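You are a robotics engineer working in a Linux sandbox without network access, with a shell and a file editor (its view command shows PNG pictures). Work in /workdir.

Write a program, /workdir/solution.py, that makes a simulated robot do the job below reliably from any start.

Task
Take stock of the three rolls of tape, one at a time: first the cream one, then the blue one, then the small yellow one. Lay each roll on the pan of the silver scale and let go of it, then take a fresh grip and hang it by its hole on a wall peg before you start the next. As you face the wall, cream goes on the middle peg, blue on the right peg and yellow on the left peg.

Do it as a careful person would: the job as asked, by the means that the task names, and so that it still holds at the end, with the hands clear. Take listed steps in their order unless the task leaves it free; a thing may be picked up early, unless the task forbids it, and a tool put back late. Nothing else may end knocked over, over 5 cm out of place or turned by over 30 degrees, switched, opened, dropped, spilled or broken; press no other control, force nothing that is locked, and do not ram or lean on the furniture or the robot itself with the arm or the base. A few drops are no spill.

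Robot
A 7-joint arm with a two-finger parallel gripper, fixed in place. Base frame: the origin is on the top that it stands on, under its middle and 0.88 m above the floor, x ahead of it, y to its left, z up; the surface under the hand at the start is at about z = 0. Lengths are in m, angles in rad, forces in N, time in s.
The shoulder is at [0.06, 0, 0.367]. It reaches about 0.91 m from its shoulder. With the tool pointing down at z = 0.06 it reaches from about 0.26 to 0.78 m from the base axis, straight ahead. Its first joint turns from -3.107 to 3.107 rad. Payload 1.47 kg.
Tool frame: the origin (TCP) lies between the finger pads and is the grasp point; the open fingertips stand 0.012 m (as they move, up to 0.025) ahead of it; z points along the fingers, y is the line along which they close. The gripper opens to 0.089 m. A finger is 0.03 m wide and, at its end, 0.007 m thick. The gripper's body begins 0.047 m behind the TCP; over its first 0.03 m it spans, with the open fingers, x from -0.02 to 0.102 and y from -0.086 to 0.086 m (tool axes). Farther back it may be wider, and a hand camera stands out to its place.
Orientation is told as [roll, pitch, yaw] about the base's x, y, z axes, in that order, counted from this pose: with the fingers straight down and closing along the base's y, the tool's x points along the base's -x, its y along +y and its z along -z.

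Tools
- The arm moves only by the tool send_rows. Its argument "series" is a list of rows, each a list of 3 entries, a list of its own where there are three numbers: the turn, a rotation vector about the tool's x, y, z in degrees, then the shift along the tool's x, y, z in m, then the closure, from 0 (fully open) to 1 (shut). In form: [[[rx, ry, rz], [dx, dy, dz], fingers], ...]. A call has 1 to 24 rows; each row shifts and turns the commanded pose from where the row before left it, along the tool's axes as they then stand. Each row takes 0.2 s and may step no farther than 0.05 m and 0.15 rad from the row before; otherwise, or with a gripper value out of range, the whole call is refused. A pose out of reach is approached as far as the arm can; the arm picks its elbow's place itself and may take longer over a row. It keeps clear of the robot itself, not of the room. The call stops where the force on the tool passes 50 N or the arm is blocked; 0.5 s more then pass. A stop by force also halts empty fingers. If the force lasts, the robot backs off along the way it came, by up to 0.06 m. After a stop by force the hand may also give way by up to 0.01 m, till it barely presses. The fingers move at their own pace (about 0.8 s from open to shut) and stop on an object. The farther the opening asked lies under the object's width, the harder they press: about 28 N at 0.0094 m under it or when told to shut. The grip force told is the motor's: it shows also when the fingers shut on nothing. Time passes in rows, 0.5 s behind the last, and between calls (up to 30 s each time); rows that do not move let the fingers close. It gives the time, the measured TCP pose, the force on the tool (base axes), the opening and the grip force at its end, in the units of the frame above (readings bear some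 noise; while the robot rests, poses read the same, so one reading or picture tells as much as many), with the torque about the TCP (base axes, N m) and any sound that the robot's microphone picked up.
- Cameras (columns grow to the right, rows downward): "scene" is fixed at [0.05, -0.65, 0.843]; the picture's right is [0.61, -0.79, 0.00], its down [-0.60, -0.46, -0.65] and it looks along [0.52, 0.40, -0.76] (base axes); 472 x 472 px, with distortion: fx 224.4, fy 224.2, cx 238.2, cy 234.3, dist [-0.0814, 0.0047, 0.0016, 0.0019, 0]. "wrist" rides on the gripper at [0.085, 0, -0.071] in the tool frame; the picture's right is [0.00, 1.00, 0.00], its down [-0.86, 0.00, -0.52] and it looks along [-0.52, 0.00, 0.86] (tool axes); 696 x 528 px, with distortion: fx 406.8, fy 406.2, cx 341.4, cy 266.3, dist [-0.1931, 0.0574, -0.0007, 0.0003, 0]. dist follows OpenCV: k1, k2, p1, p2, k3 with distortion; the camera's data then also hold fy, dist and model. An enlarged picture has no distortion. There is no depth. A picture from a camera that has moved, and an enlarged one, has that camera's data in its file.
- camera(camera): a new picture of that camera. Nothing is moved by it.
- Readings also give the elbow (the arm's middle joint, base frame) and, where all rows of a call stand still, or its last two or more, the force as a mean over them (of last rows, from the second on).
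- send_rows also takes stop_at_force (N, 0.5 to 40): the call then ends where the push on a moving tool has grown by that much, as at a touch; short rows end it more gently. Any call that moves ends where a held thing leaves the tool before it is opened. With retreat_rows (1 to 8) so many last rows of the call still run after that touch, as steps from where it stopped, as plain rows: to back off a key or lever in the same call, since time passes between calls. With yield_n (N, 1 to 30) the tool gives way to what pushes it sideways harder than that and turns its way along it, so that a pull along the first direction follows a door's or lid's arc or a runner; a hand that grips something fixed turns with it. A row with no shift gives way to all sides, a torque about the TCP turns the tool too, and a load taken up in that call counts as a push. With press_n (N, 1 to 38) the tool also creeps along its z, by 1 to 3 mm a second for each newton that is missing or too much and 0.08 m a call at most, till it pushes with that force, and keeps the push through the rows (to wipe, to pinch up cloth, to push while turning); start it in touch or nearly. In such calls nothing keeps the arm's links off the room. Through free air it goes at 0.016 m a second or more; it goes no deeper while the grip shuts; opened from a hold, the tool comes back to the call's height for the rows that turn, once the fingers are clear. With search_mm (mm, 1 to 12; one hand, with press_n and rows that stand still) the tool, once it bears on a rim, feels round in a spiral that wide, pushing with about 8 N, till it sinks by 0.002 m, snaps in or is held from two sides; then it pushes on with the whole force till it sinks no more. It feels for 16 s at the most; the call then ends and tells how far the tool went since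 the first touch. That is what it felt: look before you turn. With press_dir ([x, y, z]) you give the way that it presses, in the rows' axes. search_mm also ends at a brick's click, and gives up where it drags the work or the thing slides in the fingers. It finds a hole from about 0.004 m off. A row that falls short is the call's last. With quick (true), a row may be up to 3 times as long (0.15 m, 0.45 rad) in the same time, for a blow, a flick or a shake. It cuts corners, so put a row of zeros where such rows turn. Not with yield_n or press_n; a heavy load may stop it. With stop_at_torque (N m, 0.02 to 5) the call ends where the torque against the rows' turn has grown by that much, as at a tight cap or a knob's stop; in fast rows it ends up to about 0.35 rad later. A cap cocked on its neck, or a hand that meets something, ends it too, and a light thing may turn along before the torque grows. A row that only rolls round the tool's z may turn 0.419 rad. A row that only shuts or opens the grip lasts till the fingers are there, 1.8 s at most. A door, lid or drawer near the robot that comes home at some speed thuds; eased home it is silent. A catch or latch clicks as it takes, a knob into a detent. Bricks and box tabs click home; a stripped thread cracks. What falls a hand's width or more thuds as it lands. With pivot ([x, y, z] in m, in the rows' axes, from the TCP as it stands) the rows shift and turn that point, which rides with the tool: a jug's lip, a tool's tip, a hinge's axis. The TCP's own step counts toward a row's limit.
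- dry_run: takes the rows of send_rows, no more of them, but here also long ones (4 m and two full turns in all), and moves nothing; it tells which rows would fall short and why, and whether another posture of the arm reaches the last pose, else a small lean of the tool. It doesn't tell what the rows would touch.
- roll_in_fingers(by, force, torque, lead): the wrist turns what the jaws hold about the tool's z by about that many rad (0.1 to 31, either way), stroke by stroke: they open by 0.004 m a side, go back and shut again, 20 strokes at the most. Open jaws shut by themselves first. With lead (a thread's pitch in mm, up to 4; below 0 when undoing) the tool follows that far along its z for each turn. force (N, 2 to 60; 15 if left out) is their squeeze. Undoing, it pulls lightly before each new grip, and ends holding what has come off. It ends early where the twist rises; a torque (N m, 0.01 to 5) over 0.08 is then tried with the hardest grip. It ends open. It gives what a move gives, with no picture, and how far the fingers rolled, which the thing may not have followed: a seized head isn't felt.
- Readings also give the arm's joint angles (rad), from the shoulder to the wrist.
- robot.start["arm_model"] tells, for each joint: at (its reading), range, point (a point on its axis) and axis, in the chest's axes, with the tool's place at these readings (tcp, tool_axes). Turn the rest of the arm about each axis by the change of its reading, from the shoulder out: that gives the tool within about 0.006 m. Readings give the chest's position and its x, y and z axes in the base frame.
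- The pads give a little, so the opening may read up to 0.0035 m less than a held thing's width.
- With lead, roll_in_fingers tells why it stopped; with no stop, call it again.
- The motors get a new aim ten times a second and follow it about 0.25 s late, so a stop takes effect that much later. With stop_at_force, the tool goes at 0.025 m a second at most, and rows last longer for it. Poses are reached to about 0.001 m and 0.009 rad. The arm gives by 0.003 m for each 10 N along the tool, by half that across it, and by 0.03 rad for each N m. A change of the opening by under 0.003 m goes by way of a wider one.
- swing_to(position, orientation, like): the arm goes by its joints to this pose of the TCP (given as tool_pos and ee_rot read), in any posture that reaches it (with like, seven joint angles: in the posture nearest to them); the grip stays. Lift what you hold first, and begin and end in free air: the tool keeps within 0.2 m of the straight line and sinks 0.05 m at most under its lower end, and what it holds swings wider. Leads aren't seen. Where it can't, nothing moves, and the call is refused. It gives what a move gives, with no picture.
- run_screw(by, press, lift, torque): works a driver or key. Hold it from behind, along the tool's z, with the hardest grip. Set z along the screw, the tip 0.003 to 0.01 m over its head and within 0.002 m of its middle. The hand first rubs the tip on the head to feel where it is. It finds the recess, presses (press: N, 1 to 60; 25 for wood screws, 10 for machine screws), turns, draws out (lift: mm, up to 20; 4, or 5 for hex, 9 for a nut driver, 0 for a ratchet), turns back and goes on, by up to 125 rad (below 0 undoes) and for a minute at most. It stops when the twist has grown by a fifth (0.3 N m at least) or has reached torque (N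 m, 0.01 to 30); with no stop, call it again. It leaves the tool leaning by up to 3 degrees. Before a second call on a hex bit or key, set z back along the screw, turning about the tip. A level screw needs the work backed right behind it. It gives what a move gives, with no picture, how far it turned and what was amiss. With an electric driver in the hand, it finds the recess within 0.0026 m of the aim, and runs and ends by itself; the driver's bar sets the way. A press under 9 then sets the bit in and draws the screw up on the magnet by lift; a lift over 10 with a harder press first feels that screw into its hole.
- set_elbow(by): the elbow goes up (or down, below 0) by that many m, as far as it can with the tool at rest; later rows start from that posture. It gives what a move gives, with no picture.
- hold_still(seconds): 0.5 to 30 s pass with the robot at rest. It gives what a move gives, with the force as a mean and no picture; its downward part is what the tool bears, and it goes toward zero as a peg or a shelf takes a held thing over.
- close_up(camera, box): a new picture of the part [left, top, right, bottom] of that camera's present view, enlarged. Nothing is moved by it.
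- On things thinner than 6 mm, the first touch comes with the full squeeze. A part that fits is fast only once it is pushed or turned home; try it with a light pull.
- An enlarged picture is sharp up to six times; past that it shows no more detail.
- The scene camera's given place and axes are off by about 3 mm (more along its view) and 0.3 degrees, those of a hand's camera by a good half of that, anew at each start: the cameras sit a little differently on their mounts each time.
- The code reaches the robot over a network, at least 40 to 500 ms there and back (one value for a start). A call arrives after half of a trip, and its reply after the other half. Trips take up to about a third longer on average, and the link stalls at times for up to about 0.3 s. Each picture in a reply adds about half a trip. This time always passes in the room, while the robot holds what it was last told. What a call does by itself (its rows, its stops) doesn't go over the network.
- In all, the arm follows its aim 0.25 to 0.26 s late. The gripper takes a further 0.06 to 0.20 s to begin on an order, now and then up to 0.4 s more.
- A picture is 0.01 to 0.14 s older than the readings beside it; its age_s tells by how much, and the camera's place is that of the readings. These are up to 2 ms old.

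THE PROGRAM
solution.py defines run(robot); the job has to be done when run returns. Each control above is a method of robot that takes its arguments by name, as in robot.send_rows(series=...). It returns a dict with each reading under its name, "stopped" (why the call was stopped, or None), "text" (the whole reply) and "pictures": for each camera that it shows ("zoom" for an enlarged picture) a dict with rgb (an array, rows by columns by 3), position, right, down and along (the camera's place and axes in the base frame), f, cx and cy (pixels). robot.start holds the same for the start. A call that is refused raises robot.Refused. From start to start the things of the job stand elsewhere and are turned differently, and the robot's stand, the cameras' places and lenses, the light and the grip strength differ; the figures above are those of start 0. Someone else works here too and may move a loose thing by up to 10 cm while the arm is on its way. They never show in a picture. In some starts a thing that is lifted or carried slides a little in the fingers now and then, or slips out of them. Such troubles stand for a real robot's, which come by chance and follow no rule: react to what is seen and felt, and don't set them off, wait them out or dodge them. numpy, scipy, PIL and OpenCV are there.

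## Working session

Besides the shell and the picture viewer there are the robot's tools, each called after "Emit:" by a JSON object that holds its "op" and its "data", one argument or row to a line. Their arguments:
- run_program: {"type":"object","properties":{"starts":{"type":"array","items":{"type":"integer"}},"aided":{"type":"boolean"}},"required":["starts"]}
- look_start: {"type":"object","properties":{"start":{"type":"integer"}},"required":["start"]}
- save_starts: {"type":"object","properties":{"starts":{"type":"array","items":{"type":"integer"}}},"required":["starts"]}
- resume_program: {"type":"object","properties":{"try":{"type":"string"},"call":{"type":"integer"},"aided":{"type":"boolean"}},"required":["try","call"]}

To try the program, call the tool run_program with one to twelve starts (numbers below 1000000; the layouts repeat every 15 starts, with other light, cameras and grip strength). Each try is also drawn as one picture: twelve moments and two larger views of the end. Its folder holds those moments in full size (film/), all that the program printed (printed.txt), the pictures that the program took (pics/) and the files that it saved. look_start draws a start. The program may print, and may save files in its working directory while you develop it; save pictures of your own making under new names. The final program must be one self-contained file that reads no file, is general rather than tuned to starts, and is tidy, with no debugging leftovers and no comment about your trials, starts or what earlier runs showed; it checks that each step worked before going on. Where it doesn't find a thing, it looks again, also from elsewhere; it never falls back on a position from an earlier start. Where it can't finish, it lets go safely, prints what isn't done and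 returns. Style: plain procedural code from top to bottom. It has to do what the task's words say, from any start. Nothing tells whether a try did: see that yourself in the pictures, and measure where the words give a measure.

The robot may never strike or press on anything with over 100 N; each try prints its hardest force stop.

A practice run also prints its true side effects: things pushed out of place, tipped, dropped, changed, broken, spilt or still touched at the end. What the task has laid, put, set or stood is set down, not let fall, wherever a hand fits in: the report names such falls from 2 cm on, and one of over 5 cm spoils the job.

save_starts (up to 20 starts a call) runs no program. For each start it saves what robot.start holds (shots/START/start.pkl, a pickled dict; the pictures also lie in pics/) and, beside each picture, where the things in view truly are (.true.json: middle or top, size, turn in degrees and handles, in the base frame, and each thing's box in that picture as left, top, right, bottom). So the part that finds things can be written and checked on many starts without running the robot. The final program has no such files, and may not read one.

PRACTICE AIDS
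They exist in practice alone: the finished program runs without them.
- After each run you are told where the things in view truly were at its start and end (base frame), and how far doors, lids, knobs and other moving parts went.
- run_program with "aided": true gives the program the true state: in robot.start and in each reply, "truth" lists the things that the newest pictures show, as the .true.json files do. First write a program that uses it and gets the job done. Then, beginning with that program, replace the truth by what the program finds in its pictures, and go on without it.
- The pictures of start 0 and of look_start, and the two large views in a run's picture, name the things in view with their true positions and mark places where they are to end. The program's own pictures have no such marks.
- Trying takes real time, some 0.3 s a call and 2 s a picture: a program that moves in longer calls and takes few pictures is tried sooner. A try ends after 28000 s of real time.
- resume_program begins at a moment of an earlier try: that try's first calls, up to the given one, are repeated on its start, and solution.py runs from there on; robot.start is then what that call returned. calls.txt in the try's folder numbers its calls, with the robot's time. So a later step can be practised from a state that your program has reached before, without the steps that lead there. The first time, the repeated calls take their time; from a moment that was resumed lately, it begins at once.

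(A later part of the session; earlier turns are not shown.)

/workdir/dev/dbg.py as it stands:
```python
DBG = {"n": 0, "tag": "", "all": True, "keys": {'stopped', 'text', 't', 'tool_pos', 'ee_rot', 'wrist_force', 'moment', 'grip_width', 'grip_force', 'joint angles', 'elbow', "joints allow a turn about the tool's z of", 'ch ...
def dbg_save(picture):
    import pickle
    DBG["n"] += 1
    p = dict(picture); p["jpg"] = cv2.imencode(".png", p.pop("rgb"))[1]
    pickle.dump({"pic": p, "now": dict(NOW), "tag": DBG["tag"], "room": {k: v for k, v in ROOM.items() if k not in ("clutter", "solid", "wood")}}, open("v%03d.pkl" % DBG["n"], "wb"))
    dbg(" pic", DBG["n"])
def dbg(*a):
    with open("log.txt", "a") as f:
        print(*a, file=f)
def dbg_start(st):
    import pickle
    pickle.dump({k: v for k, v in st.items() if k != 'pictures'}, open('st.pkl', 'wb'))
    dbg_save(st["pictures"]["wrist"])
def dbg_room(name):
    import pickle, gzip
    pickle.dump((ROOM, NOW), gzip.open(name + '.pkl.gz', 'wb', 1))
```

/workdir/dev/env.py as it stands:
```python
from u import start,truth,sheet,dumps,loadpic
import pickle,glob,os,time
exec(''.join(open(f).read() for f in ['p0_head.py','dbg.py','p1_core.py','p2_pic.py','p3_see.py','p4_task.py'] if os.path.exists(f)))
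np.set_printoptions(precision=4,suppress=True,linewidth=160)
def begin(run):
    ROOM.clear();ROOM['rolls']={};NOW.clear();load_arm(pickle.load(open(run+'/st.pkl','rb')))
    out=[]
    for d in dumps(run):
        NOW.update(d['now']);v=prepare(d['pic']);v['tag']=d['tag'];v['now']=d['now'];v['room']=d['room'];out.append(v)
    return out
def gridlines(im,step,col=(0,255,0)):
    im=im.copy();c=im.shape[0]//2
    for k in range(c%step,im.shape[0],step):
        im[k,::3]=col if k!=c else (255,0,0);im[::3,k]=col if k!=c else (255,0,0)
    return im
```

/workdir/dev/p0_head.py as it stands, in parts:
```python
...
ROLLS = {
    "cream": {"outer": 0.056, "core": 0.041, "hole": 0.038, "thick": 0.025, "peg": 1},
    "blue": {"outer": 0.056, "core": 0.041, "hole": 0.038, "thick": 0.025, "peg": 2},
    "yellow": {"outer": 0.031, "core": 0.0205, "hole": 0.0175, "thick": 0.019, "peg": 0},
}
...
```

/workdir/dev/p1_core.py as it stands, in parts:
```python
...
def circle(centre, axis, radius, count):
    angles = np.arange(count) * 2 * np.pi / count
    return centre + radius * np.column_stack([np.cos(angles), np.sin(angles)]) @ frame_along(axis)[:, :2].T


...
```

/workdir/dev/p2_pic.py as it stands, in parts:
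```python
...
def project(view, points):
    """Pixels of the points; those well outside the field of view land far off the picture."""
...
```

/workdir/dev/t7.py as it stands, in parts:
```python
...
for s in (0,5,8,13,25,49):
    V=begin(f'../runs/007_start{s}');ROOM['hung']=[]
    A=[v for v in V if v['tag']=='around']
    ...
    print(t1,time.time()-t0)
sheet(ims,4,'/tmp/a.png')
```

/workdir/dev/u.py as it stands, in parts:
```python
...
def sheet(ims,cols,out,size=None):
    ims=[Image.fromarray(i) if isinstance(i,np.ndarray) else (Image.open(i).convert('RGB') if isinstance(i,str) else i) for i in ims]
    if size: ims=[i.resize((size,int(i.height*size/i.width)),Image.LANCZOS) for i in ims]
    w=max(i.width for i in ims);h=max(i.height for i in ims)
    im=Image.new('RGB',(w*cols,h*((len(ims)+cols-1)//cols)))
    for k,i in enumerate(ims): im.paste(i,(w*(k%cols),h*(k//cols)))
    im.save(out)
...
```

View /workdir/runs/009_start3/film.png

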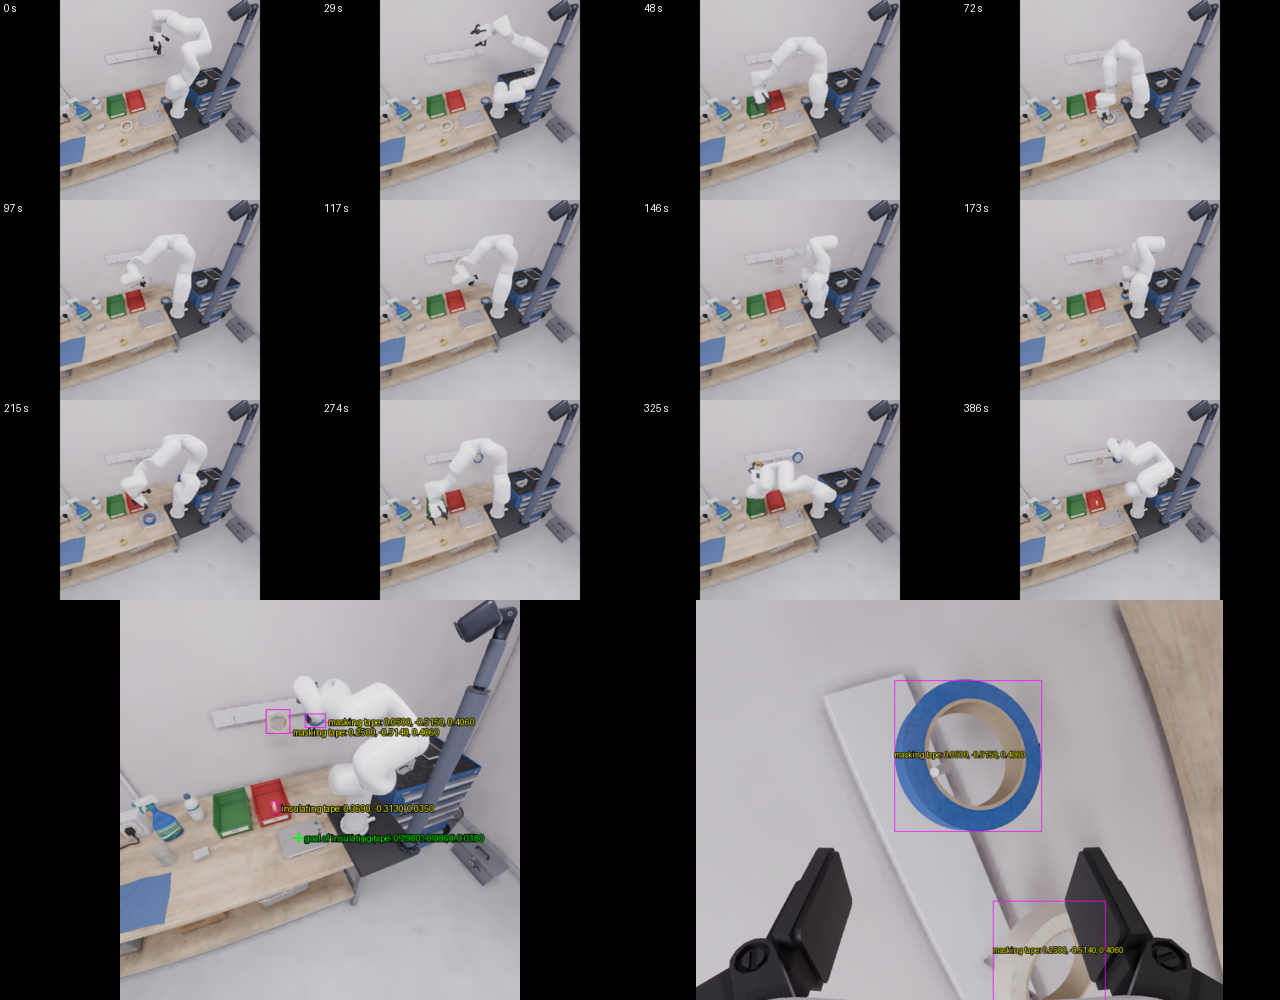

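```bash
cd /workdir/runs; grep -v '^scale\|^roll' 009_start3/log.txt | cut -c1-150 | awk '/== cream/{p=1} /== yellow/{p=0} p' | grep -B14 -A3 'LOST' | head -120; grep -n 'pic\|load' 009_start3/log.txt | tail -32 | cut -c1-100
```

```text
 pic 22
  t 119.4 [0.0517, -0.3077, 0.2251] 0.0445 [-0.2, 0.0, -0.1]  
 pic 23
  t 121.0 [0.0522, -0.3075, 0.225] 0.0445 [-0.2, 0.3, -0.3]  ['mean force']
  t 123.0 [0.0768, -0.3129, 0.1513] 0.0445 [-0.5, -0.5, 0.3]  
  t 124.3 [0.0667, -0.3023, 0.099] 0.0445 [-0.9, 0.5, 0.4]  
move 0 of 204 [-0.92   0.052 -0.6    2.841  0.112  0.26   1.255] room 0.040
 pic 24
grip blue cost 0.58 [ 0.067 -0.303  0.029] [0.    0.045 0.016] [ 0.  0. -1.] shift [-0.     -0.0007  0.    ]
  t 125.5 [0.0669, -0.3028, 0.0993] 0.0445 [-0.2, -0.2, -0.4]  
  t 128.9 [0.0681, -0.3039, 0.0286] 0.0445 [0.6, -0.2, 0.3]  
  t 130.0 [0.0681, -0.3039, 0.0286] 0.0197 [0.2, 0.0, 0.1]  ['mean force']
gripped 0.0197 [0.2 0.  0.1]
  t 132.0 [0.0651, -0.3017, 0.1188] 0.0053 [-0.3, -0.3, 0.5]  
LOST blue
  t 133.3 [0.0653, -0.3018, 0.1187] 0.045 [-0.4, 0.3, -0.6]  ['mean force']
== blue 
  t 134.8 [0.2066, -0.3138, 0.2341] 0.045 [-0.3, 0.4, 0.2]  
--
 pic 26
  t 139.6 [0.0496, -0.3062, 0.2248] 0.045 [0.2, -0.3, -0.6]  
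 pic 27
  t 141.3 [0.0494, -0.3073, 0.2247] 0.045 [0.5, 0.0, 0.4]  ['mean force']
  t 143.3 [0.0672, -0.3128, 0.1513] 0.045 [-0.6, 0.1, 0.4]  
  t 144.6 [0.054, -0.3024, 0.0989] 0.045 [-0.3, 0.1, -0.2]  
move 0 of 198 [-1.014  0.051 -0.552  2.841  0.101  0.26   1.48 ] room 0.040
 pic 28
grip blue cost 0.56 [ 0.054 -0.303  0.029] [0.    0.045 0.016] [ 0.  0. -1.] shift [-0.     -0.0006  0.    ]
  t 145.7 [0.0537, -0.3032, 0.0992] 0.045 [-1.3, -0.6, -1.3]  
  t 149.1 [0.054, -0.3036, 0.0286] 0.045 [0.8, -0.5, -0.6]  
  t 150.4 [0.0539, -0.3034, 0.0286] 0.0205 [-0.8, 0.3, 1.0]  ['mean force']
gripped 0.0205 [-0.8  0.3  1. ]
  t 152.4 [0.0537, -0.3015, 0.1191] 0.0106 [-0.4, 0.5, -1.0]  
LOST blue
  t 153.7 [0.0536, -0.3017, 0.1194] 0.0445 [0.0, 0.1, -0.2]  ['mean force']
== blue 
  t 155.1 [0.2, -0.3168, 0.2345] 0.0445 [-0.7, 0.5, 0.3]  
--
  t 188.4 [0.3374, -0.1086, 0.1415] 0.045 [0.6, -1.2, 0.6]  ['mean force']
 pic 35
== blue weighed
  t 189.7 [0.3374, -0.1086, 0.1415] 0.045 [0.6, 0.2, 0.6]  ['mean force']
  t 193.3 [0.3329, -0.0936, 0.1264] 0.045 [-0.7, 1.2, 0.2]  
  t 194.9 [0.3373, -0.0593, 0.1211] 0.045 [-0.2, -0.7, 0.1]  
move 0 of 221 [-0.222  0.192 -0.131  2.494  0.29   0.963  0.201] room 0.053
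 pic 36
grip blue cost 3.11 [ 0.337 -0.059  0.051] [0.003 0.045 0.022] [-0.5   0.   -0.87] shift [ 0.0006 -0.0001  0.    ]
  t 196.2 [0.337, -0.0593, 0.121] 0.045 [0.4, 0.1, 1.1]  
  t 199.5 [0.3374, -0.0586, 0.0513] 0.045 [-0.5, 0.3, 0.2]  
  t 200.7 [0.3372, -0.0587, 0.0515] 0.0217 [-0.3, 1.1, 0.1]  ['mean force']
gripped 0.0217 [-0.3  1.1  0.1]
  t 202.8 [0.3387, -0.0595, 0.1409] 0.005 [0.0, 0.4, -0.8] stopped in row 6: the held thing left the tool; the commanded pose is now the measured one 
LOST blue
  t 204.2 [0.3387, -0.0595, 0.1408] 0.0447 [-0.3, -0.5, -0.7]  ['mean force']
== blue weighed
  t 205.9 [0.3412, -0.1553, 0.2579] 0.0447 [0.5, -0.8, 0.2]  
264: pic 44
265:load blue 0.80 shift [-1.2  0.1  0. ] axis [-0.504  0.013 -0.864] [-0.504  0.012 -0.863] 0.0211
275: pic 45
283: pic 46
286: pic 47
291: pic 48
299: pic 49
300:load yellow 0.74 shift [ 1.3  1.3 -0. ] axis [-0.019 -0.025 -1.   ] [ 0.  0. -1.] 0.0617
304: pic 50
305:load yellow 0.77 shift [ 0.1 -0.4 -0.5] axis [-0.017 -0.007 -1.   ] [-0.019 -0.025 -1.   ] 0.061
314: pic 51
321: pic 52
330: pic 53
331:load yellow 0.72 shift [ 2.4  0.6 -1. ] axis [-0.504  0.019 -0.864] [-0.5    0.    -0.866] 0.061
335: pic 54
336:load yellow 0.42 shift [-5.4  0.7 18.2] axis [-0.976  0.04  -0.215] [-0.504  0.019 -0.864] 0.061
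347: pic 55
348:load yellow 0.43 shift [ 16.4  -5.3 -15.5] axis [-0.803  0.071 -0.592] [-0.976  0.04  -0.215] 0.
352: pic 56
353:load yellow 0.45 shift [ 2.1  0.4 -1.7] axis [-0.741  0.086 -0.666] [-0.803  0.071 -0.592] 0.061
356: pic 57
357:load yellow 0.46 shift [ 0.1  0.1 -0.9] axis [-0.779  0.08  -0.622] [-0.741  0.086 -0.666] 0.061
370: pic 58
376: pic 59
379: pic 60
383: pic 61
385: pic 62
389: pic 63
393: pic 64
396: pic 65
403: pic 66
410: pic 67
```

```bash
cd /workdir/runs; grep -v '^scale\|^roll\|^  t ' 009_start5/log.txt | cut -c1-150 | awk '/== cream/{p=1} p' | head -150
```

```text
== cream 
 pic 11
 pic 12
move 0 of 132 [ 0.532  0.119  0.065  2.737 -0.035  0.286  1.937] room 0.039
 pic 13
grip cream cost 0.32 [0.335 0.189 0.029] [ 0.    -0.045  0.016] [ 0.  0. -1.] shift [-0.0004 -0.0004  0.    ]
gripped 0.0187 [-0.3  0.6  0.5]
 pic 14
load cream 0.56 shift [-0.2  1.5 -0.8] axis [-0.012  0.014 -1.   ] [ 0.  0. -1.] 0.0187
move 0 of 167 [ 0.49   0.379 -0.124  2.236  0.126  0.536  2.098] room 0.053
 pic 15
load cream 0.56 shift [-0.8  0.5  2.8] axis [ 0.005  0.007 -1.   ] [-0.012  0.014 -1.   ] 0.0187
laid [0.0001 0.0005 0.0018] [-0.4 -0.6 -0.6]
 pic 16
== cream weighed
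move 0 of 281 [ 0.553  0.414 -0.106  2.149 -0.295  0.719  2.262] room 0.052
 pic 17
grip cream cost 2.04 [0.495 0.167 0.05 ] [-0.001 -0.045  0.02 ] [ 0.26  0.   -0.97] shift [0.0003 0.0003 0.    ]
gripped 0.0209 [ 0.5  0.3 -0.3]
LOST cream
== cream weighed
 pic 18
 pic 19
 pic 20
move 0 of 290 [ 0.517  0.449 -0.054  2.079 -0.237  0.806  2.482] room 0.051
 pic 21
grip cream cost 2.10 [0.493 0.178 0.05 ] [-0.001 -0.045  0.02 ] [ 0.26  0.   -0.97] shift [-0.0006  0.0006  0.    ]
gripped 0.0202 [-0.6  0.1  1. ]
 pic 22
load cream 0.56 shift [-0.8  1.3 -0.4] axis [ 0.186  0.048 -0.981] [ 0.259  0.    -0.966] 0.0196
move 0 of 33 [ 0.311  0.436  0.098  2.211 -1.073 -1.229  1.981] room 0.033
 pic 23
load cream 0.56 shift [ 1.  -0.9  0.9] axis [ 0.157  0.044 -0.987] [ 0.186  0.048 -0.981] 0.0193
hang cream cost 1.75 axis [-0. -1. -0.] tool x [ 0.98 -0.19 -0.  ] z [ 0.19  0.98 -0.05]
rested [-0.0008  0.0002  0.0014] [0.5 0.6 0.3]
 pic 24
hanging cream 0.54 [ 0.0002  0.0664 -0.0331] [-0.02 -1.    0.02]
== blue 
 pic 25
 pic 26
move 0 of 115 [ 0.429  1.044  0.099  1.114 -0.106  0.986  1.061] room 0.039
 pic 27
grip blue cost 0.62 [0.663 0.321 0.029] [ 0.    -0.045  0.016] [ 0.  0. -1.] shift [ 0.0002 -0.0006  0.    ]
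gripped 0.0197 [ 0.2 -0.6  0.3]
 pic 28
load blue 0.76 shift [ 1.4  1.  -1.8] axis [ 0.011  0.004 -1.   ] [ 0.  0. -1.] 0.0189
move 0 of 168 [ 0.204  0.539  0.056  1.967 -0.044  0.628 -0.757] room 0.053
 pic 29
load blue 0.83 shift [-0.1  1.3  3.5] axis [-0.01   0.003 -1.   ] [ 0.011  0.004 -1.   ] 0.0189
laid [-0.0002 -0.0007  0.003 ] [-0.1 -0.5 -0.4]
 pic 30
== blue weighed
move 0 of 300 [ 0.197  0.538  0.065  1.965 -0.059  0.641 -0.747] room 0.051
 pic 31
grip blue cost 2.08 [0.579 0.137 0.047] [ 0.    -0.045  0.016] [ 0.  0. -1.] shift [ 0.0002 -0.0005  0.    ]
gripped 0.0186 [-0.7  0.4 -0.2]
 pic 32
load blue 0.83 shift [ 1.1  1.9 -2. ] axis [-0.008 -0.004 -1.   ] [ 0.  0. -1.] 0.0186
move 0 of 12 [-0.243  0.916  0.901  1.388  1.157  0.904 -0.89 ] room 0.044
 pic 33
load blue 0.86 shift [ 1.3 -0.4  0.1] axis [-0.019  0.004 -1.   ] [-0.008 -0.004 -1.   ] 0.0186
hang blue cost 2.29 axis [ 0. -1.  0.] tool x [0.92 0.01 0.38] z [-0.01  1.    0.  ]
rested [ 0.0003 -0.0002  0.001 ] [ 0.1 -0.2 -0.7]
 pic 34
hanging blue 0.77 [ 0.0002  0.0635 -0.0335] [ 0.04 -1.   -0.01]
== yellow 
 pic 35
 pic 36
move 0 of 11 [0.864 0.049 0.11  2.834 1.012 0.271 1.035] room 0.010
 pic 37
grip yellow cost 2.58 [0.232 0.245 0.028] [0.002 0.    0.018] [-0.26  0.   -0.97] shift [0.0002 0.0001 0.    ]
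gripped 0.0621 [ 0.1 -0.6 -0.1]
 pic 38
load yellow 0.82 shift [23.2 -2.2 80.8] axis [-0.205  0.038 -0.978] [-0.259  0.    -0.966] 0.0606
no way
no way
no way
no way
no way
no way
no way
no move of 166
LOST yellow
== yellow 
 pic 39
 pic 40
 pic 41
move 0 of 12 [0.808 0.045 0.157 2.834 0.991 0.271 1.045] room 0.010
 pic 42
grip yellow cost 2.35 [0.235 0.244 0.028] [0.002 0.    0.018] [-0.26  0.   -0.97] shift [-0.0002  0.0002  0.    ]
gripped 0.0611 [ 0.  -0.2  0.3]
 pic 43
load yellow 0.82 shift [ 0.3  0.6 -0.7] axis [-0.269 -0.005 -0.963] [-0.259  0.    -0.966] 0.0611
move 0 of 163 [ 0.476  0.396 -0.112  2.328  0.461  0.169  2.552] room 0.053
 pic 44
load yellow 0.79 shift [ 1.4 -0.1 -2. ] axis [-0.278  0.011 -0.96 ] [-0.269 -0.005 -0.963] 0.0611
laid [-0.0001 -0.0008  0.002 ] [0.4 0.3 0.3]
 pic 45
== yellow weighed
move 0 of 151 [ 0.499  0.408 -0.134  2.302  0.489  0.192  2.536] room 0.064
 pic 46
grip yellow cost 1.49 [0.542 0.161 0.046] [0.002 0.    0.018] [-0.26  0.   -0.97] shift [0.     0.0001 0.    ]
gripped 0.0611 [ 0.6 -0.6 -0.3]
 pic 47
load yellow 0.77 shift [ 3.1  0.  -3.4] axis [-0.282 -0.    -0.959] [-0.259  0.    -0.966] 0.0611
move 0 of 182 [ 0.651 -0.119 -0.065  2.594  1.937  1.613  0.23 ] room 0.037
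 pic 48
load yellow 0.34 shift [13.8 -1.2 -7.1] axis [-0.221  0.008 -0.975] [-0.282 -0.    -0.959] 0.0611
move 0 of 148 [ 0.641 -0.209 -0.035  2.567  1.834  1.515 -0.044] room 0.037
 pic 49
load yellow 0.70 shift [-15.3   0.3  10.8] axis [-0.269 -0.002 -0.963] [-0.221  0.008 -0.975] 0.0604
move 0 of 241 [ 0.62  -0.098 -0.066  2.525  1.805  1.616 -0.103] room 0.037
 pic 50
load yellow 0.67 shift [-4.4  0.5  3.8] axis [-0.241 -0.012 -0.97 ] [-0.269 -0.002 -0.963] 0.0604
move 0 of 267 [ 0.585 -0.358  0.131  2.794  2.232  1.4    0.183] room 0.037
 pic 51
load yellow 0.41 shift [ 17.8  -1.2 -12.7] axis [-0.214 -0.005 -0.977] [-0.241 -0.012 -0.97 ] 0.0604
move 0 of 150 [ 0.843 -0.412 -0.084  2.735  2.107  1.236 -0.133] room 0.037
 pic 52
load yellow 0.78 shift [-14.5   1.    9.4] axis [-0.26   0.005 -0.966] [-0.214 -0.005 -0.977] 0.0604
move 0 of 60 [ 0.56   0.038 -0.169  2.8    0.443  0.517  0.504] room 0.035
== yellow weighed
 pic 53
 pic 54
move 0 of 124 [ 0.585  0.278 -0.099  2.461  0.007  0.929 -0.045] room 0.045
 pic 55
grip yellow cost 1.80 [0.31  0.125 0.029] [0.004 0.    0.02 ] [-0.5   0.   -0.87] shift [-0.0001 -0.0008  0.    ]
gripped 0.0602 [-0.4  0.1  0. ]
 pic 56
load yellow 0.49 shift [ 6.4  2.2 -7.3] axis [ 0.009 -0.098 -0.995] [-0.5    0.    -0.866] 0.0602
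move 0 of 181 [ 0.36   0.079  0.244  2.59  -1.129 -1.269 -0.365] room 0.030
 pic 57
load yellow 0.73 shift [-7.3 -1.   8.3] axis [-0.496  0.001 -0.868] [ 0.009 -0.098 -0.995] 0.0602
move 0 of 204 [ 0.642 -0.096  0.183  2.815 -0.576 -1.288 -2.541] room 0.029
 pic 58
load yellow 0.55 shift [ 0.2 -1.1 -0.9] axis [-0.508  0.004 -0.861] [-0.496  0.001 -0.868] 0.0602
hang yellow cost 0.98 axis [-0.   -0.91  0.41] tool x [-0.33  0.13 -0.93] z [0.19 0.98 0.07]
rested [0.0004 0.0003 0.0018] [0.1 0.1 1.1]
 pic 59
hanging yellow 0.78 [ 0.0003  0.06   -0.0129] [-0.01 -1.    0.02]
 pic 60
hanging cream 0.48 [ 0.0004  0.0667 -0.033 ] [-0.02 -1.    0.01]
 pic 61
hanging blue 0.79 [ 0.0006  0.0653 -0.0332] [ 0.   -1.    0.02]
 pic 62
hanging yellow 0.82 [ 0.      0.0596 -0.0136] [-0.01 -1.    0.01]
```

```bash
cd /workdir/dev; cat > v1.py <<'E'
import sys
from env import *
def draw(v,name,c,a,col):
    im=v['im'];s=ROLLS[name]
    f=c+a*np.sign(a@(v['position']-c))*s['thick']/2
    for r in (s['outer'],s['hole']):
        cv2.polylines(im,[np.round(project(v,circle(f,a,r,48))*16).astype(np.int32)],True,col,1,cv2.LINE_AA,4)
if __name__=='__main__':
  ims=[]
  for spec in sys.argv[1:]:
    run,ns=spec.split(':');V=begin('../runs/'+run)
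    for n in ns.split(','):
        v=V[int(n)-1];v['im']=v['rgb'].copy()
        if v['now']['held']:
            name,c,a=v['now']['held'];draw(v,name,v['now']['place']+v['now']['axes']@c,v['now']['axes']@a,(255,0,0))
        cv2.putText(v['im'],run+' '+n,(5,20),0,.7,(255,0,255),2);ims.append(v['im'])
  sheet(ims,3,'/tmp/a.png',size=520)
E
python v1.py 009_start3:53,54,55,57 009_start5:38,47,48,51,56
```

```text
(no output)
```

View /tmp/a.png

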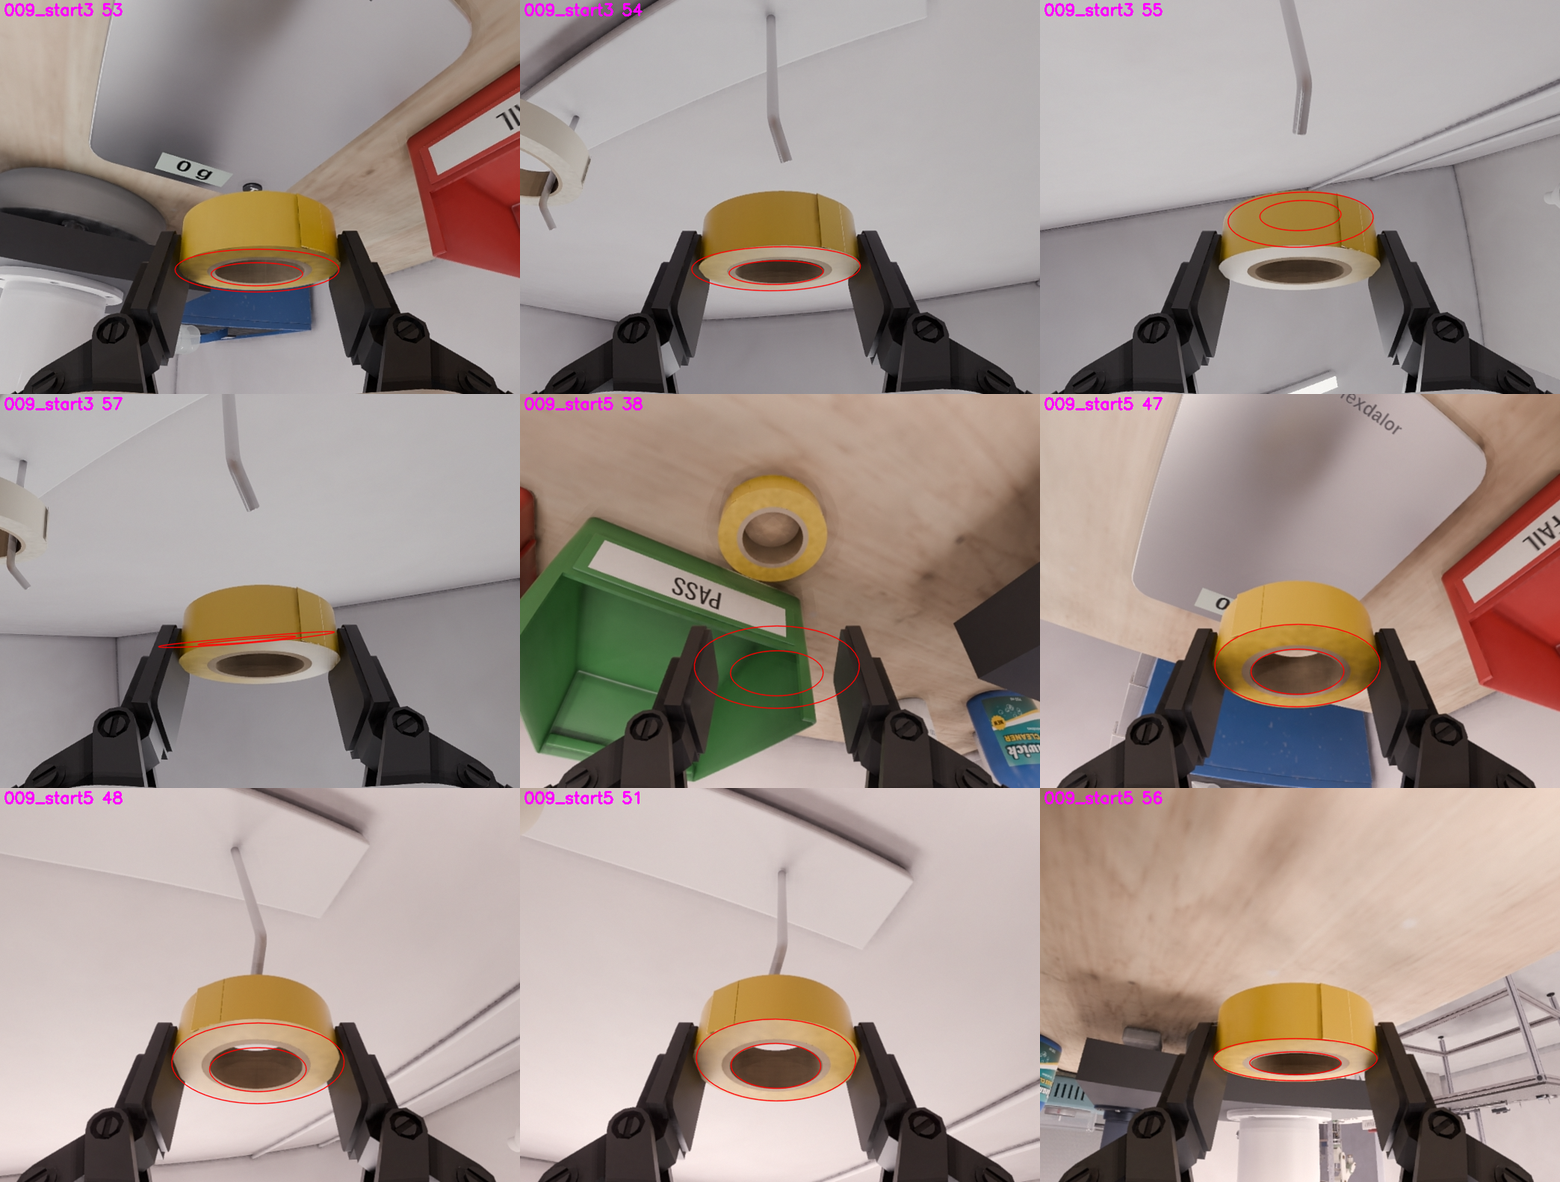

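```bash
cd /workdir/runs; head -30 009_start7/calls.txt | cut -c1-250; grep -h refused 008*/log.txt 009*/log.txt | sed 's/refused it found no way there; nothing moved//' ; for s in 4 6 7; do echo "### $s"; grep  '^==\|^load\|^no\|^hang \|^grip \|LOST\|^rested\|^laid\|stopped in.*left' 009_start$s/log.txt | cut -c1-130; done
```

```text
1 1.6 s swing_to
2 1.9 s camera
3 3.5 s swing_to
4 3.8 s camera
5 6.3 s swing_to
6 8.2 s swing_to
7 8.5 s camera
8 19.1 s swing_to
9 20.9 s swing_to
10 21.2 s camera
11 24.2 s swing_to
12 25.6 s swing_to
13 27.1 s swing_to
14 28.5 s swing_to
15 30.4 s swing_to
16 30.7 s camera
17 33.0 s swing_to
18 33.3 s camera
19 35.1 s swing_to
20 37.0 s swing_to
21 37.2 s camera
22 38.8 s swing_to
23 40.0 s swing_to
24 40.2 s camera
25 42.6 s swing_to
26 44.8 s swing_to
27 45.1 s camera
28 47.7 s swing_to
29 48.0 s camera
30 50.7 s swing_to
 [-1.11, -0.72, -0.1, 2.23, -0.73, 1.09, 2.54]
 [-1.09, -0.72, -0.11, 2.23, -0.74, 1.1, 2.54]
 [-1.3, -0.78, -0.06, 2.25, -0.66, 1.01, 2.37]
 [-0.44, 0.07, -0.14, 2.78, 0.33, -0.08, 0.24]
 [-0.54, 0.05, -0.05, 2.69, 0.39, -0.21, 0.4]
 [-0.54, 0.08, -0.08, 2.73, 0.41, -0.25, 0.12]
 [-0.59, 0.01, -0.12, 2.83, 0.3, -0.18, 0.13]
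 [-0.47, -0.01, -0.22, 2.89, 0.3, -0.22, 0.05]
 [-0.55, 0.06, -0.1, 2.71, 0.49, -0.28, -0.19]
 [-1.69, -1.16, 0.48, 2.43, -0.24, 0.96, 1.71]
 [-0.15, 0.85, -0.35, 1.69, -1.82, 2.12, -0.22]
 [-0.1, 0.73, -0.39, 1.92, -1.9, 2.05, -0.01]
 [-0.2, 0.82, -0.25, 1.53, -1.65, 2.1, -0.05]
 [-0.13, 0.73, -0.36, 1.92, -1.91, 2.06, -0.02]
 [-0.14, 0.86, -0.36, 1.69, -1.81, 2.11, -0.21]
 [-0.2, 0.82, -0.25, 1.53, -1.65, 2.1, -0.05]
 [-0.2, 0.61, -0.4, 2.25, -2.35, 2.13, -0.06]
 [-0.1, 0.13, -0.53, 2.57, 0.27, -0.03, 0.95]
 [-0.26, 0.03, -0.44, 2.64, 0.23, 0.04, 0.75]
 [-0.37, -0.15, 0.26, 2.75, 0.76, -0.46, -0.52]
 [-0.37, 0.05, -0.06, 2.61, 0.5, -0.43, -1.73]
 [-0.3, 0.01, -0.1, 2.74, 0.28, -0.13, -1.67]
 [-0.36, -0.07, -0.05, 2.75, 0.29, -0.03, -1.03]
 [-0.33, 0.14, -0.07, 2.45, 0.65, -0.46, -1.64]
 [-0.3, 0.14, -0.1, 2.45, 0.65, -0.45, -1.83]
 [-0.31, 0.13, -0.09, 2.45, 0.67, -0.44, -1.06]
 [-0.37, 0.03, -0.07, 2.64, 0.47, -0.4, 0.05]
 [-0.26, 0.11, -0.12, 2.63, 0.62, -0.39, -0.09]
 [-0.53, 0.08, 0.29, 2.46, 0.94, -0.58, -2.09]
 [-0.27, 0.12, 0.01, 2.45, 0.94, -0.6, -1.85]
 [-0.49, -0.02, 0.18, 2.59, 0.77, -0.5, -1.98]
 [-0.52, 0.03, 0.21, 2.57, 0.77, -0.58, -1.78]
 [-0.5, -0.06, 0.13, 2.61, 1.1, -0.15, -1.06]
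### 4
== cream 
grip cream cost 0.46 [0.416 0.179 0.029] [0.    0.045 0.016] [ 0.  0. -1.] shift [-0.0012 -0.0009  0.    ]
load cream 0.58 shift [ 1.8 -2.8 -4.8] axis [-0.01  0.01 -1.  ] [ 0.  0. -1.] 0.0188
load cream 0.65 shift [-2.7  0.9  1.3] axis [ 0.019  0.007 -1.   ] [-0.01  0.01 -1.  ] 0.0188
laid [ 0.0003 -0.0005  0.0035] [ 0.2  0.5 -1. ]
== cream weighed
grip cream cost 2.54 [0.297 0.095 0.051] [0.003 0.045 0.022] [-0.5   0.   -0.87] shift [-0.0025 -0.0019  0.    ]
load cream 0.24 shift [13.3  2.2 -8.3] axis [ 0.274  0.084 -0.958] [-0.5    0.    -0.866] 0.0208
load cream 0.60 shift [ 2.5 -1.4 -4.7] axis [-0.498  0.005 -0.867] [-0.5    0.    -0.866] 0.0208
load cream 0.60 shift [0.4 0.  0.4] axis [-0.497  0.003 -0.868] [-0.498  0.005 -0.867] 0.0208
hang cream cost 0.89 axis [-0.54  0.84 -0.  ] tool x [0.94 0.02 0.34] z [ 0.09 -0.98 -0.19]
rested [-0.0006 -0.0003  0.0007] [0.1 0.2 0.7]
== blue 
grip blue cost 0.80 [ 0.191 -0.21   0.032] [0.001 0.045 0.02 ] [-0.26  0.   -0.97] shift [-0.0012  0.0021  0.    ]
load blue 0.75 shift [ 0.  -3.2 -1.7] axis [-0.282  0.049 -0.958] [-0.259  0.    -0.966] 0.0207
load blue 0.61 shift [0.2 0.1 2. ] axis [-0.292  0.075 -0.953] [-0.282  0.049 -0.958] 0.0207
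laid [ 0.0006 -0.0005  0.0025] [-0.4  0.3  0.3]
== blue weighed
grip blue cost 2.52 [0.29  0.091 0.051] [0.003 0.045 0.022] [-0.5   0.   -0.87] shift [-0.0006 -0.0005  0.    ]
load blue 0.48 shift [18.8  0.   8.8] axis [-0.528 -0.046 -0.848] [-0.5    0.    -0.866] 0.0212
load blue 0.63 shift [-16.   -2.8 -14.2] axis [-0.501 -0.006 -0.865] [-0.528 -0.046 -0.848] 0.0212
load blue 0.64 shift [-0.6  0.4  0.9] axis [-0.497 -0.007 -0.868] [-0.501 -0.006 -0.865] 0.0212
hang blue cost 1.53 axis [-0.54  0.84  0.  ] tool x [ 0.79 -0.08  0.6 ] z [ 0.18 -0.92 -0.35]
rested [ 0.0005 -0.0002  0.0005] [-0.4 -0.3  1. ]
== yellow 
grip yellow cost 0.36 [0.346 0.312 0.024] [0.    0.    0.015] [ 0.  0. -1.] shift [ 0.0009 -0.0007  0.    ]
load yellow 0.82 shift [-0.3 -1.4 -1.6] axis [ 0.022  0.012 -1.   ] [ 0.  0. -1.] 0.0615
load yellow 0.86 shift [ 1.1  1.  -1.3] axis [ 0.003 -0.017 -1.   ] [ 0.022  0.012 -1.   ] 0.0615
load yellow 0.84 shift [-0.  -0.2 -0.1] axis [ 0.006 -0.005 -1.   ] [ 0.003 -0.017 -1.   ] 0.0615
load yellow 0.84 shift [-0.1 -0.   0.3] axis [ 0.013 -0.003 -1.   ] [ 0.006 -0.005 -1.   ] 0.0615
load yellow 0.84 shift [-0.8  0.   1.1] axis [ 0.019 -0.004 -1.   ] [ 0.013 -0.003 -1.   ] 0.0615
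laid [0.0002 0.0005 0.0018] [ 0.8  0.3 -0.2]
== yellow weighed
grip yellow cost 2.42 [0.282 0.048 0.046] [0.002 0.    0.018] [-0.26  0.   -0.97] shift [-0.0039  0.0011  0.    ]
load yellow 0.77 shift [ 1.9 -1.2 -2.7] axis [-0.287 -0.009 -0.958] [-0.259  0.    -0.966] 0.0608
load yellow 0.37 shift [ 16.5   1.3 -11. ] axis [-0.233 -0.015 -0.972] [-0.287 -0.009 -0.958] 0.0608
load yellow 0.38 shift [-1.3  0.2 -1.2] axis [-0.242 -0.014 -0.97 ] [-0.233 -0.015 -0.972] 0.0608
hang yellow cost 1.22 axis [-0.7   0.71 -0.  ] tool x [ 0.43  0.1  -0.9 ] z [ 0.62 -0.76  0.21]
== yellow weighed
grip yellow cost 1.72 [0.455 0.225 0.024] [0.    0.    0.015] [ 0.  0. -1.] shift [ 0.0021 -0.0005  0.    ]
load yellow 0.78 shift [ 0.4 -0.4 -2.3] axis [ 0.013 -0.003 -1.   ] [ 0.  0. -1.] 0.0599
load yellow 0.77 shift [ 5.  -1.4 -2.4] axis [-0.034  0.006 -0.999] [ 0.013 -0.003 -1.   ] 0.0599
load yellow 0.76 shift [ 0.9 -0.  -1.1] axis [-0.038 -0.015 -0.999] [-0.034  0.006 -0.999] 0.0599
hang yellow cost 0.81 axis [-0.71  0.71 -0.  ] tool x [ 0.02 -0.02  1.  ] z [ 0.7  -0.71 -0.03]
rested [0.0008 0.0005 0.0055] [-0.1  0.1  0.5]
### 6
== cream 
grip cream cost 0.36 [ 0.39  -0.156  0.029] [ 0.    -0.045  0.016] [ 0.  0. -1.] shift [0.0011 0.0014 0.    ]
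load cream 0.56 shift [ 1.8 -0.2 -2.3] axis [-0.014 -0.002 -1.   ] [ 0.  0. -1.] 0.0202
load cream 0.58 shift [-2.1  2.2  1.4] axis [-0.004  0.004 -1.   ] [-0.014 -0.002 -1.   ] 0.0202
laid [0.0002 0.001  0.0019] [0.  0.  0.3]
== cream weighed
grip cream cost 2.52 [ 0.238 -0.116  0.051] [0.003 0.045 0.022] [-0.5   0.   -0.87] shift [-0.0008 -0.0012  0.    ]
load cream 0.52 shift [ 1.4  3.2 -1.7] axis [-0.505 -0.007 -0.863] [-0.5    0.    -0.866] 0.0211
load cream 0.59 shift [ 2.1 -2.   0.3] axis [-0.512 -0.003 -0.859] [-0.505 -0.007 -0.863] 0.0211
hang cream cost 1.02 axis [ 0.21  0.98 -0.  ] tool x [ 0.68 -0.66  0.32] z [-0.63 -0.75 -0.19]
rested [0.0006 0.     0.0013] [-0.2 -0.1  0.6]
== blue 
grip blue cost 0.37 [ 0.049 -0.324  0.029] [ 0.    -0.045  0.016] [ 0.  0. -1.] shift [ 0.0011 -0.      0.    ]
load blue 0.82 shift [ 2.3  1.6 -3. ] axis [-0.015 -0.002 -1.   ] [ 0.  0. -1.] 0.0188
load blue 0.88 shift [-0.4  2.4  0.1] axis [-0.021  0.    -1.   ] [-0.015 -0.002 -1.   ] 0.0188
laid [0.0007 0.0008 0.0047] [0.7 0.2 0. ]
== blue weighed
grip blue cost 2.84 [ 0.239 -0.204  0.051] [ 0.003 -0.045  0.022] [-0.5   0.   -0.87] shift [-0.0004 -0.0014  0.    ]
load blue 0.44 shift [7.8 8.8 1.3] axis [-0.26  -0.021 -0.965] [-0.5    0.    -0.866] 0.0211
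load blue 0.67 shift [-1.9 -4.2 -5.7] axis [-0.51   0.009 -0.86 ] [-0.26  -0.021 -0.965] 0.0211
load blue 0.77 shift [-3.  -3.4  2. ] axis [-0.503  0.012 -0.864] [-0.51   0.009 -0.86 ] 0.0211
hang blue cost 1.28 axis [-0.  1.  0.] tool x [-0.8  -0.51  0.31] z [ 0.47 -0.86 -0.2 ]
rested [-0.0002 -0.0003 -0.0005] [ 0.4 -0.4  1. ]
== yellow 
grip yellow cost 0.39 [ 0.618 -0.219  0.024] [0.    0.    0.015] [ 0.  0. -1.] shift [-0.0006  0.0026  0.    ]
== yellow 
grip yellow cost 0.31 [ 0.654 -0.147  0.024] [0.    0.    0.015] [ 0.  0. -1.] shift [-0.0002  0.0018  0.    ]
load yellow 0.79 shift [-0.7 -0.1 -1.4] axis [ 0.013 -0.017 -1.   ] [ 0.  0. -1.] 0.0611
load yellow 0.75 shift [ 1.7  0.3 -0.1] axis [-0.002  0.008 -1.   ] [ 0.013 -0.017 -1.   ] 0.0611
laid [-0.0011 -0.0004  0.0019] [ 0.4 -0.1  1.2]
== yellow weighed
grip yellow cost 2.14 [ 0.231 -0.164  0.046] [0.002 0.    0.018] [-0.26  0.   -0.97] shift [ 0.0001 -0.0012  0.    ]
load yellow 0.80 shift [-5.7  0.7  4. ] axis [-0.249  0.05  -0.967] [-0.259  0.    -0.966] 0.062
load yellow 0.79 shift [ 7.4  0.1 -5. ] axis [-0.277 -0.004 -0.961] [-0.249  0.05  -0.967] 0.062
load yellow 0.77 shift [-0.2  0.4  0.1] axis [-0.263  0.    -0.965] [-0.277 -0.004 -0.961] 0.062
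hang yellow cost 0.67 axis [-0.  1.  0.] tool x [ 0.37 -0.28  0.89] z [-0.1  -0.96 -0.26]
rested [0.0006 0.0003 0.0039] [ 0.  -1.3  1.7]
### 7
== cream 
grip cream cost 0.43 [ 0.45  -0.1    0.029] [ 0.    -0.045  0.016] [ 0.  0. -1.] shift [-0.0028  0.0006  0.    ]
load cream 0.63 shift [-0.1 -0.6  1.4] axis [-0.02   0.002 -1.   ] [ 0.  0. -1.] 0.0193
load cream 0.60 shift [-0.7  0.5  0.9] axis [-0.01   0.005 -1.   ] [-0.02   0.002 -1.   ] 0.0193
load cream 0.58 shift [ 0.5 -0.2  0.8] axis [-0.02   0.017 -1.   ] [-0.01   0.005 -1.   ] 0.0193
laid [ 0.0007 -0.0016 -0.0029] [-0.2  0.1 -0.8]
== cream weighed
grip cream cost 2.50 [ 0.293 -0.058  0.051] [0.003 0.045 0.022] [-0.5   0.   -0.87] shift [-0.001  0.001  0.   ]
load cream 0.53 shift [ 1.4 -2.4  1. ] axis [-0.509 -0.005 -0.861] [-0.5    0.    -0.866] 0.0214
load cream 0.63 shift [-1.6  1.5  2. ] axis [-0.504 -0.006 -0.864] [-0.509 -0.005 -0.861] 0.0214
hang cream cost 1.26 axis [0.21 0.98 0.  ] tool x [ 0.68 -0.66  0.32] z [-0.64 -0.74 -0.19]
rested [-0.0003 -0.0006  0.0015] [ 0.6 -0.3  0.1]
== blue 
grip blue cost 0.09 [ 0.069 -0.376  0.029] [0.    0.045 0.016] [ 0.  0. -1.] shift [ 0.0018 -0.0007  0.    ]
load blue 0.87 shift [-0.  -1.6  2.7] axis [ 0.008  0.003 -1.   ] [ 0.  0. -1.] 0.0195
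load blue 0.82 shift [-0.4 -1.1 -0.5] axis [ 0.009  0.004 -1.   ] [ 0.008  0.003 -1.   ] 0.0186
load blue 0.81 shift [ 0.5  0.4 -0.1] axis [ 0.01   0.009 -1.   ] [ 0.009  0.004 -1.   ] 0.0186
laid [ 0.0004 -0.0004 -0.0015] [ 0.4 -0.2 -0.9]
== blue weighed
grip blue cost 2.73 [ 0.347 -0.088  0.051] [0.003 0.045 0.022] [-0.5   0.   -0.87] shift [0.0007 0.0035 0.    ]
load blue 0.46 shift [ 4.1 -3.8  6.9] axis [-0.231 -0.052 -0.972] [-0.5    0.    -0.866] 0.0215
load blue 0.78 shift [-4.1  3.2 -4.8] axis [-0.503 -0.006 -0.864] [-0.231 -0.052 -0.972] 0.0215
load blue 0.76 shift [-0.  -0.1 -0.1] axis [-0.502 -0.006 -0.865] [-0.503 -0.006 -0.864] 0.0215
hang blue cost 0.71 axis [-0.  1. -0.] tool x [ 0.8  -0.5   0.32] z [-0.46 -0.86 -0.19]
rested [ 0.0016 -0.0006  0.0019] [-0.1 -0.6 -0.3]
== yellow 
grip yellow cost 0.29 [ 0.506 -0.016  0.024] [0.    0.    0.015] [ 0.  0. -1.] shift [-0.001  -0.0021  0.    ]
load yellow 0.77 shift [ 0.4 -0.8 -0.4] axis [-0.014  0.014 -1.   ] [ 0.  0. -1.] 0.0623
load yellow 0.75 shift [ 2.1  0.9 -0.9] axis [-0.035  0.019 -0.999] [-0.014  0.014 -1.   ] 0.0623
laid [-0.0001 -0.0004  0.0005] [ 0.6  0.  -0.4]
== yellow weighed
grip yellow cost 2.07 [ 0.296 -0.103  0.042] [0.    0.    0.015] [ 0.  0. -1.] shift [-0.0003  0.0001  0.    ]
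load yellow 0.77 shift [-0.9 -1.7  1.7] axis [-0.001  0.034 -0.999] [ 0.  0. -1.] 0.0621
no move of 200
== yellow weighed
grip yellow cost 1.56 [ 0.507 -0.082  0.024] [0.    0.    0.015] [ 0.  0. -1.] shift [-0.0016 -0.0017  0.    ]
load yellow 0.65 shift [ 2.6 -0.9 -0.5] axis [-0.017  0.001 -1.   ] [ 0.  0. -1.] 0.06
load yellow 0.80 shift [-0.2 -0.8  0.9] axis [-0.023  0.    -1.   ] [-0.017  0.001 -1.   ] 0.06
hang yellow cost 1.09 axis [0. 1. 0.] tool x [ 0.   -0.02  1.  ] z [-0.   -1.   -0.02]
rested [-0.0002 -0.0004  0.0062] [0.2 0.8 1.6]
```

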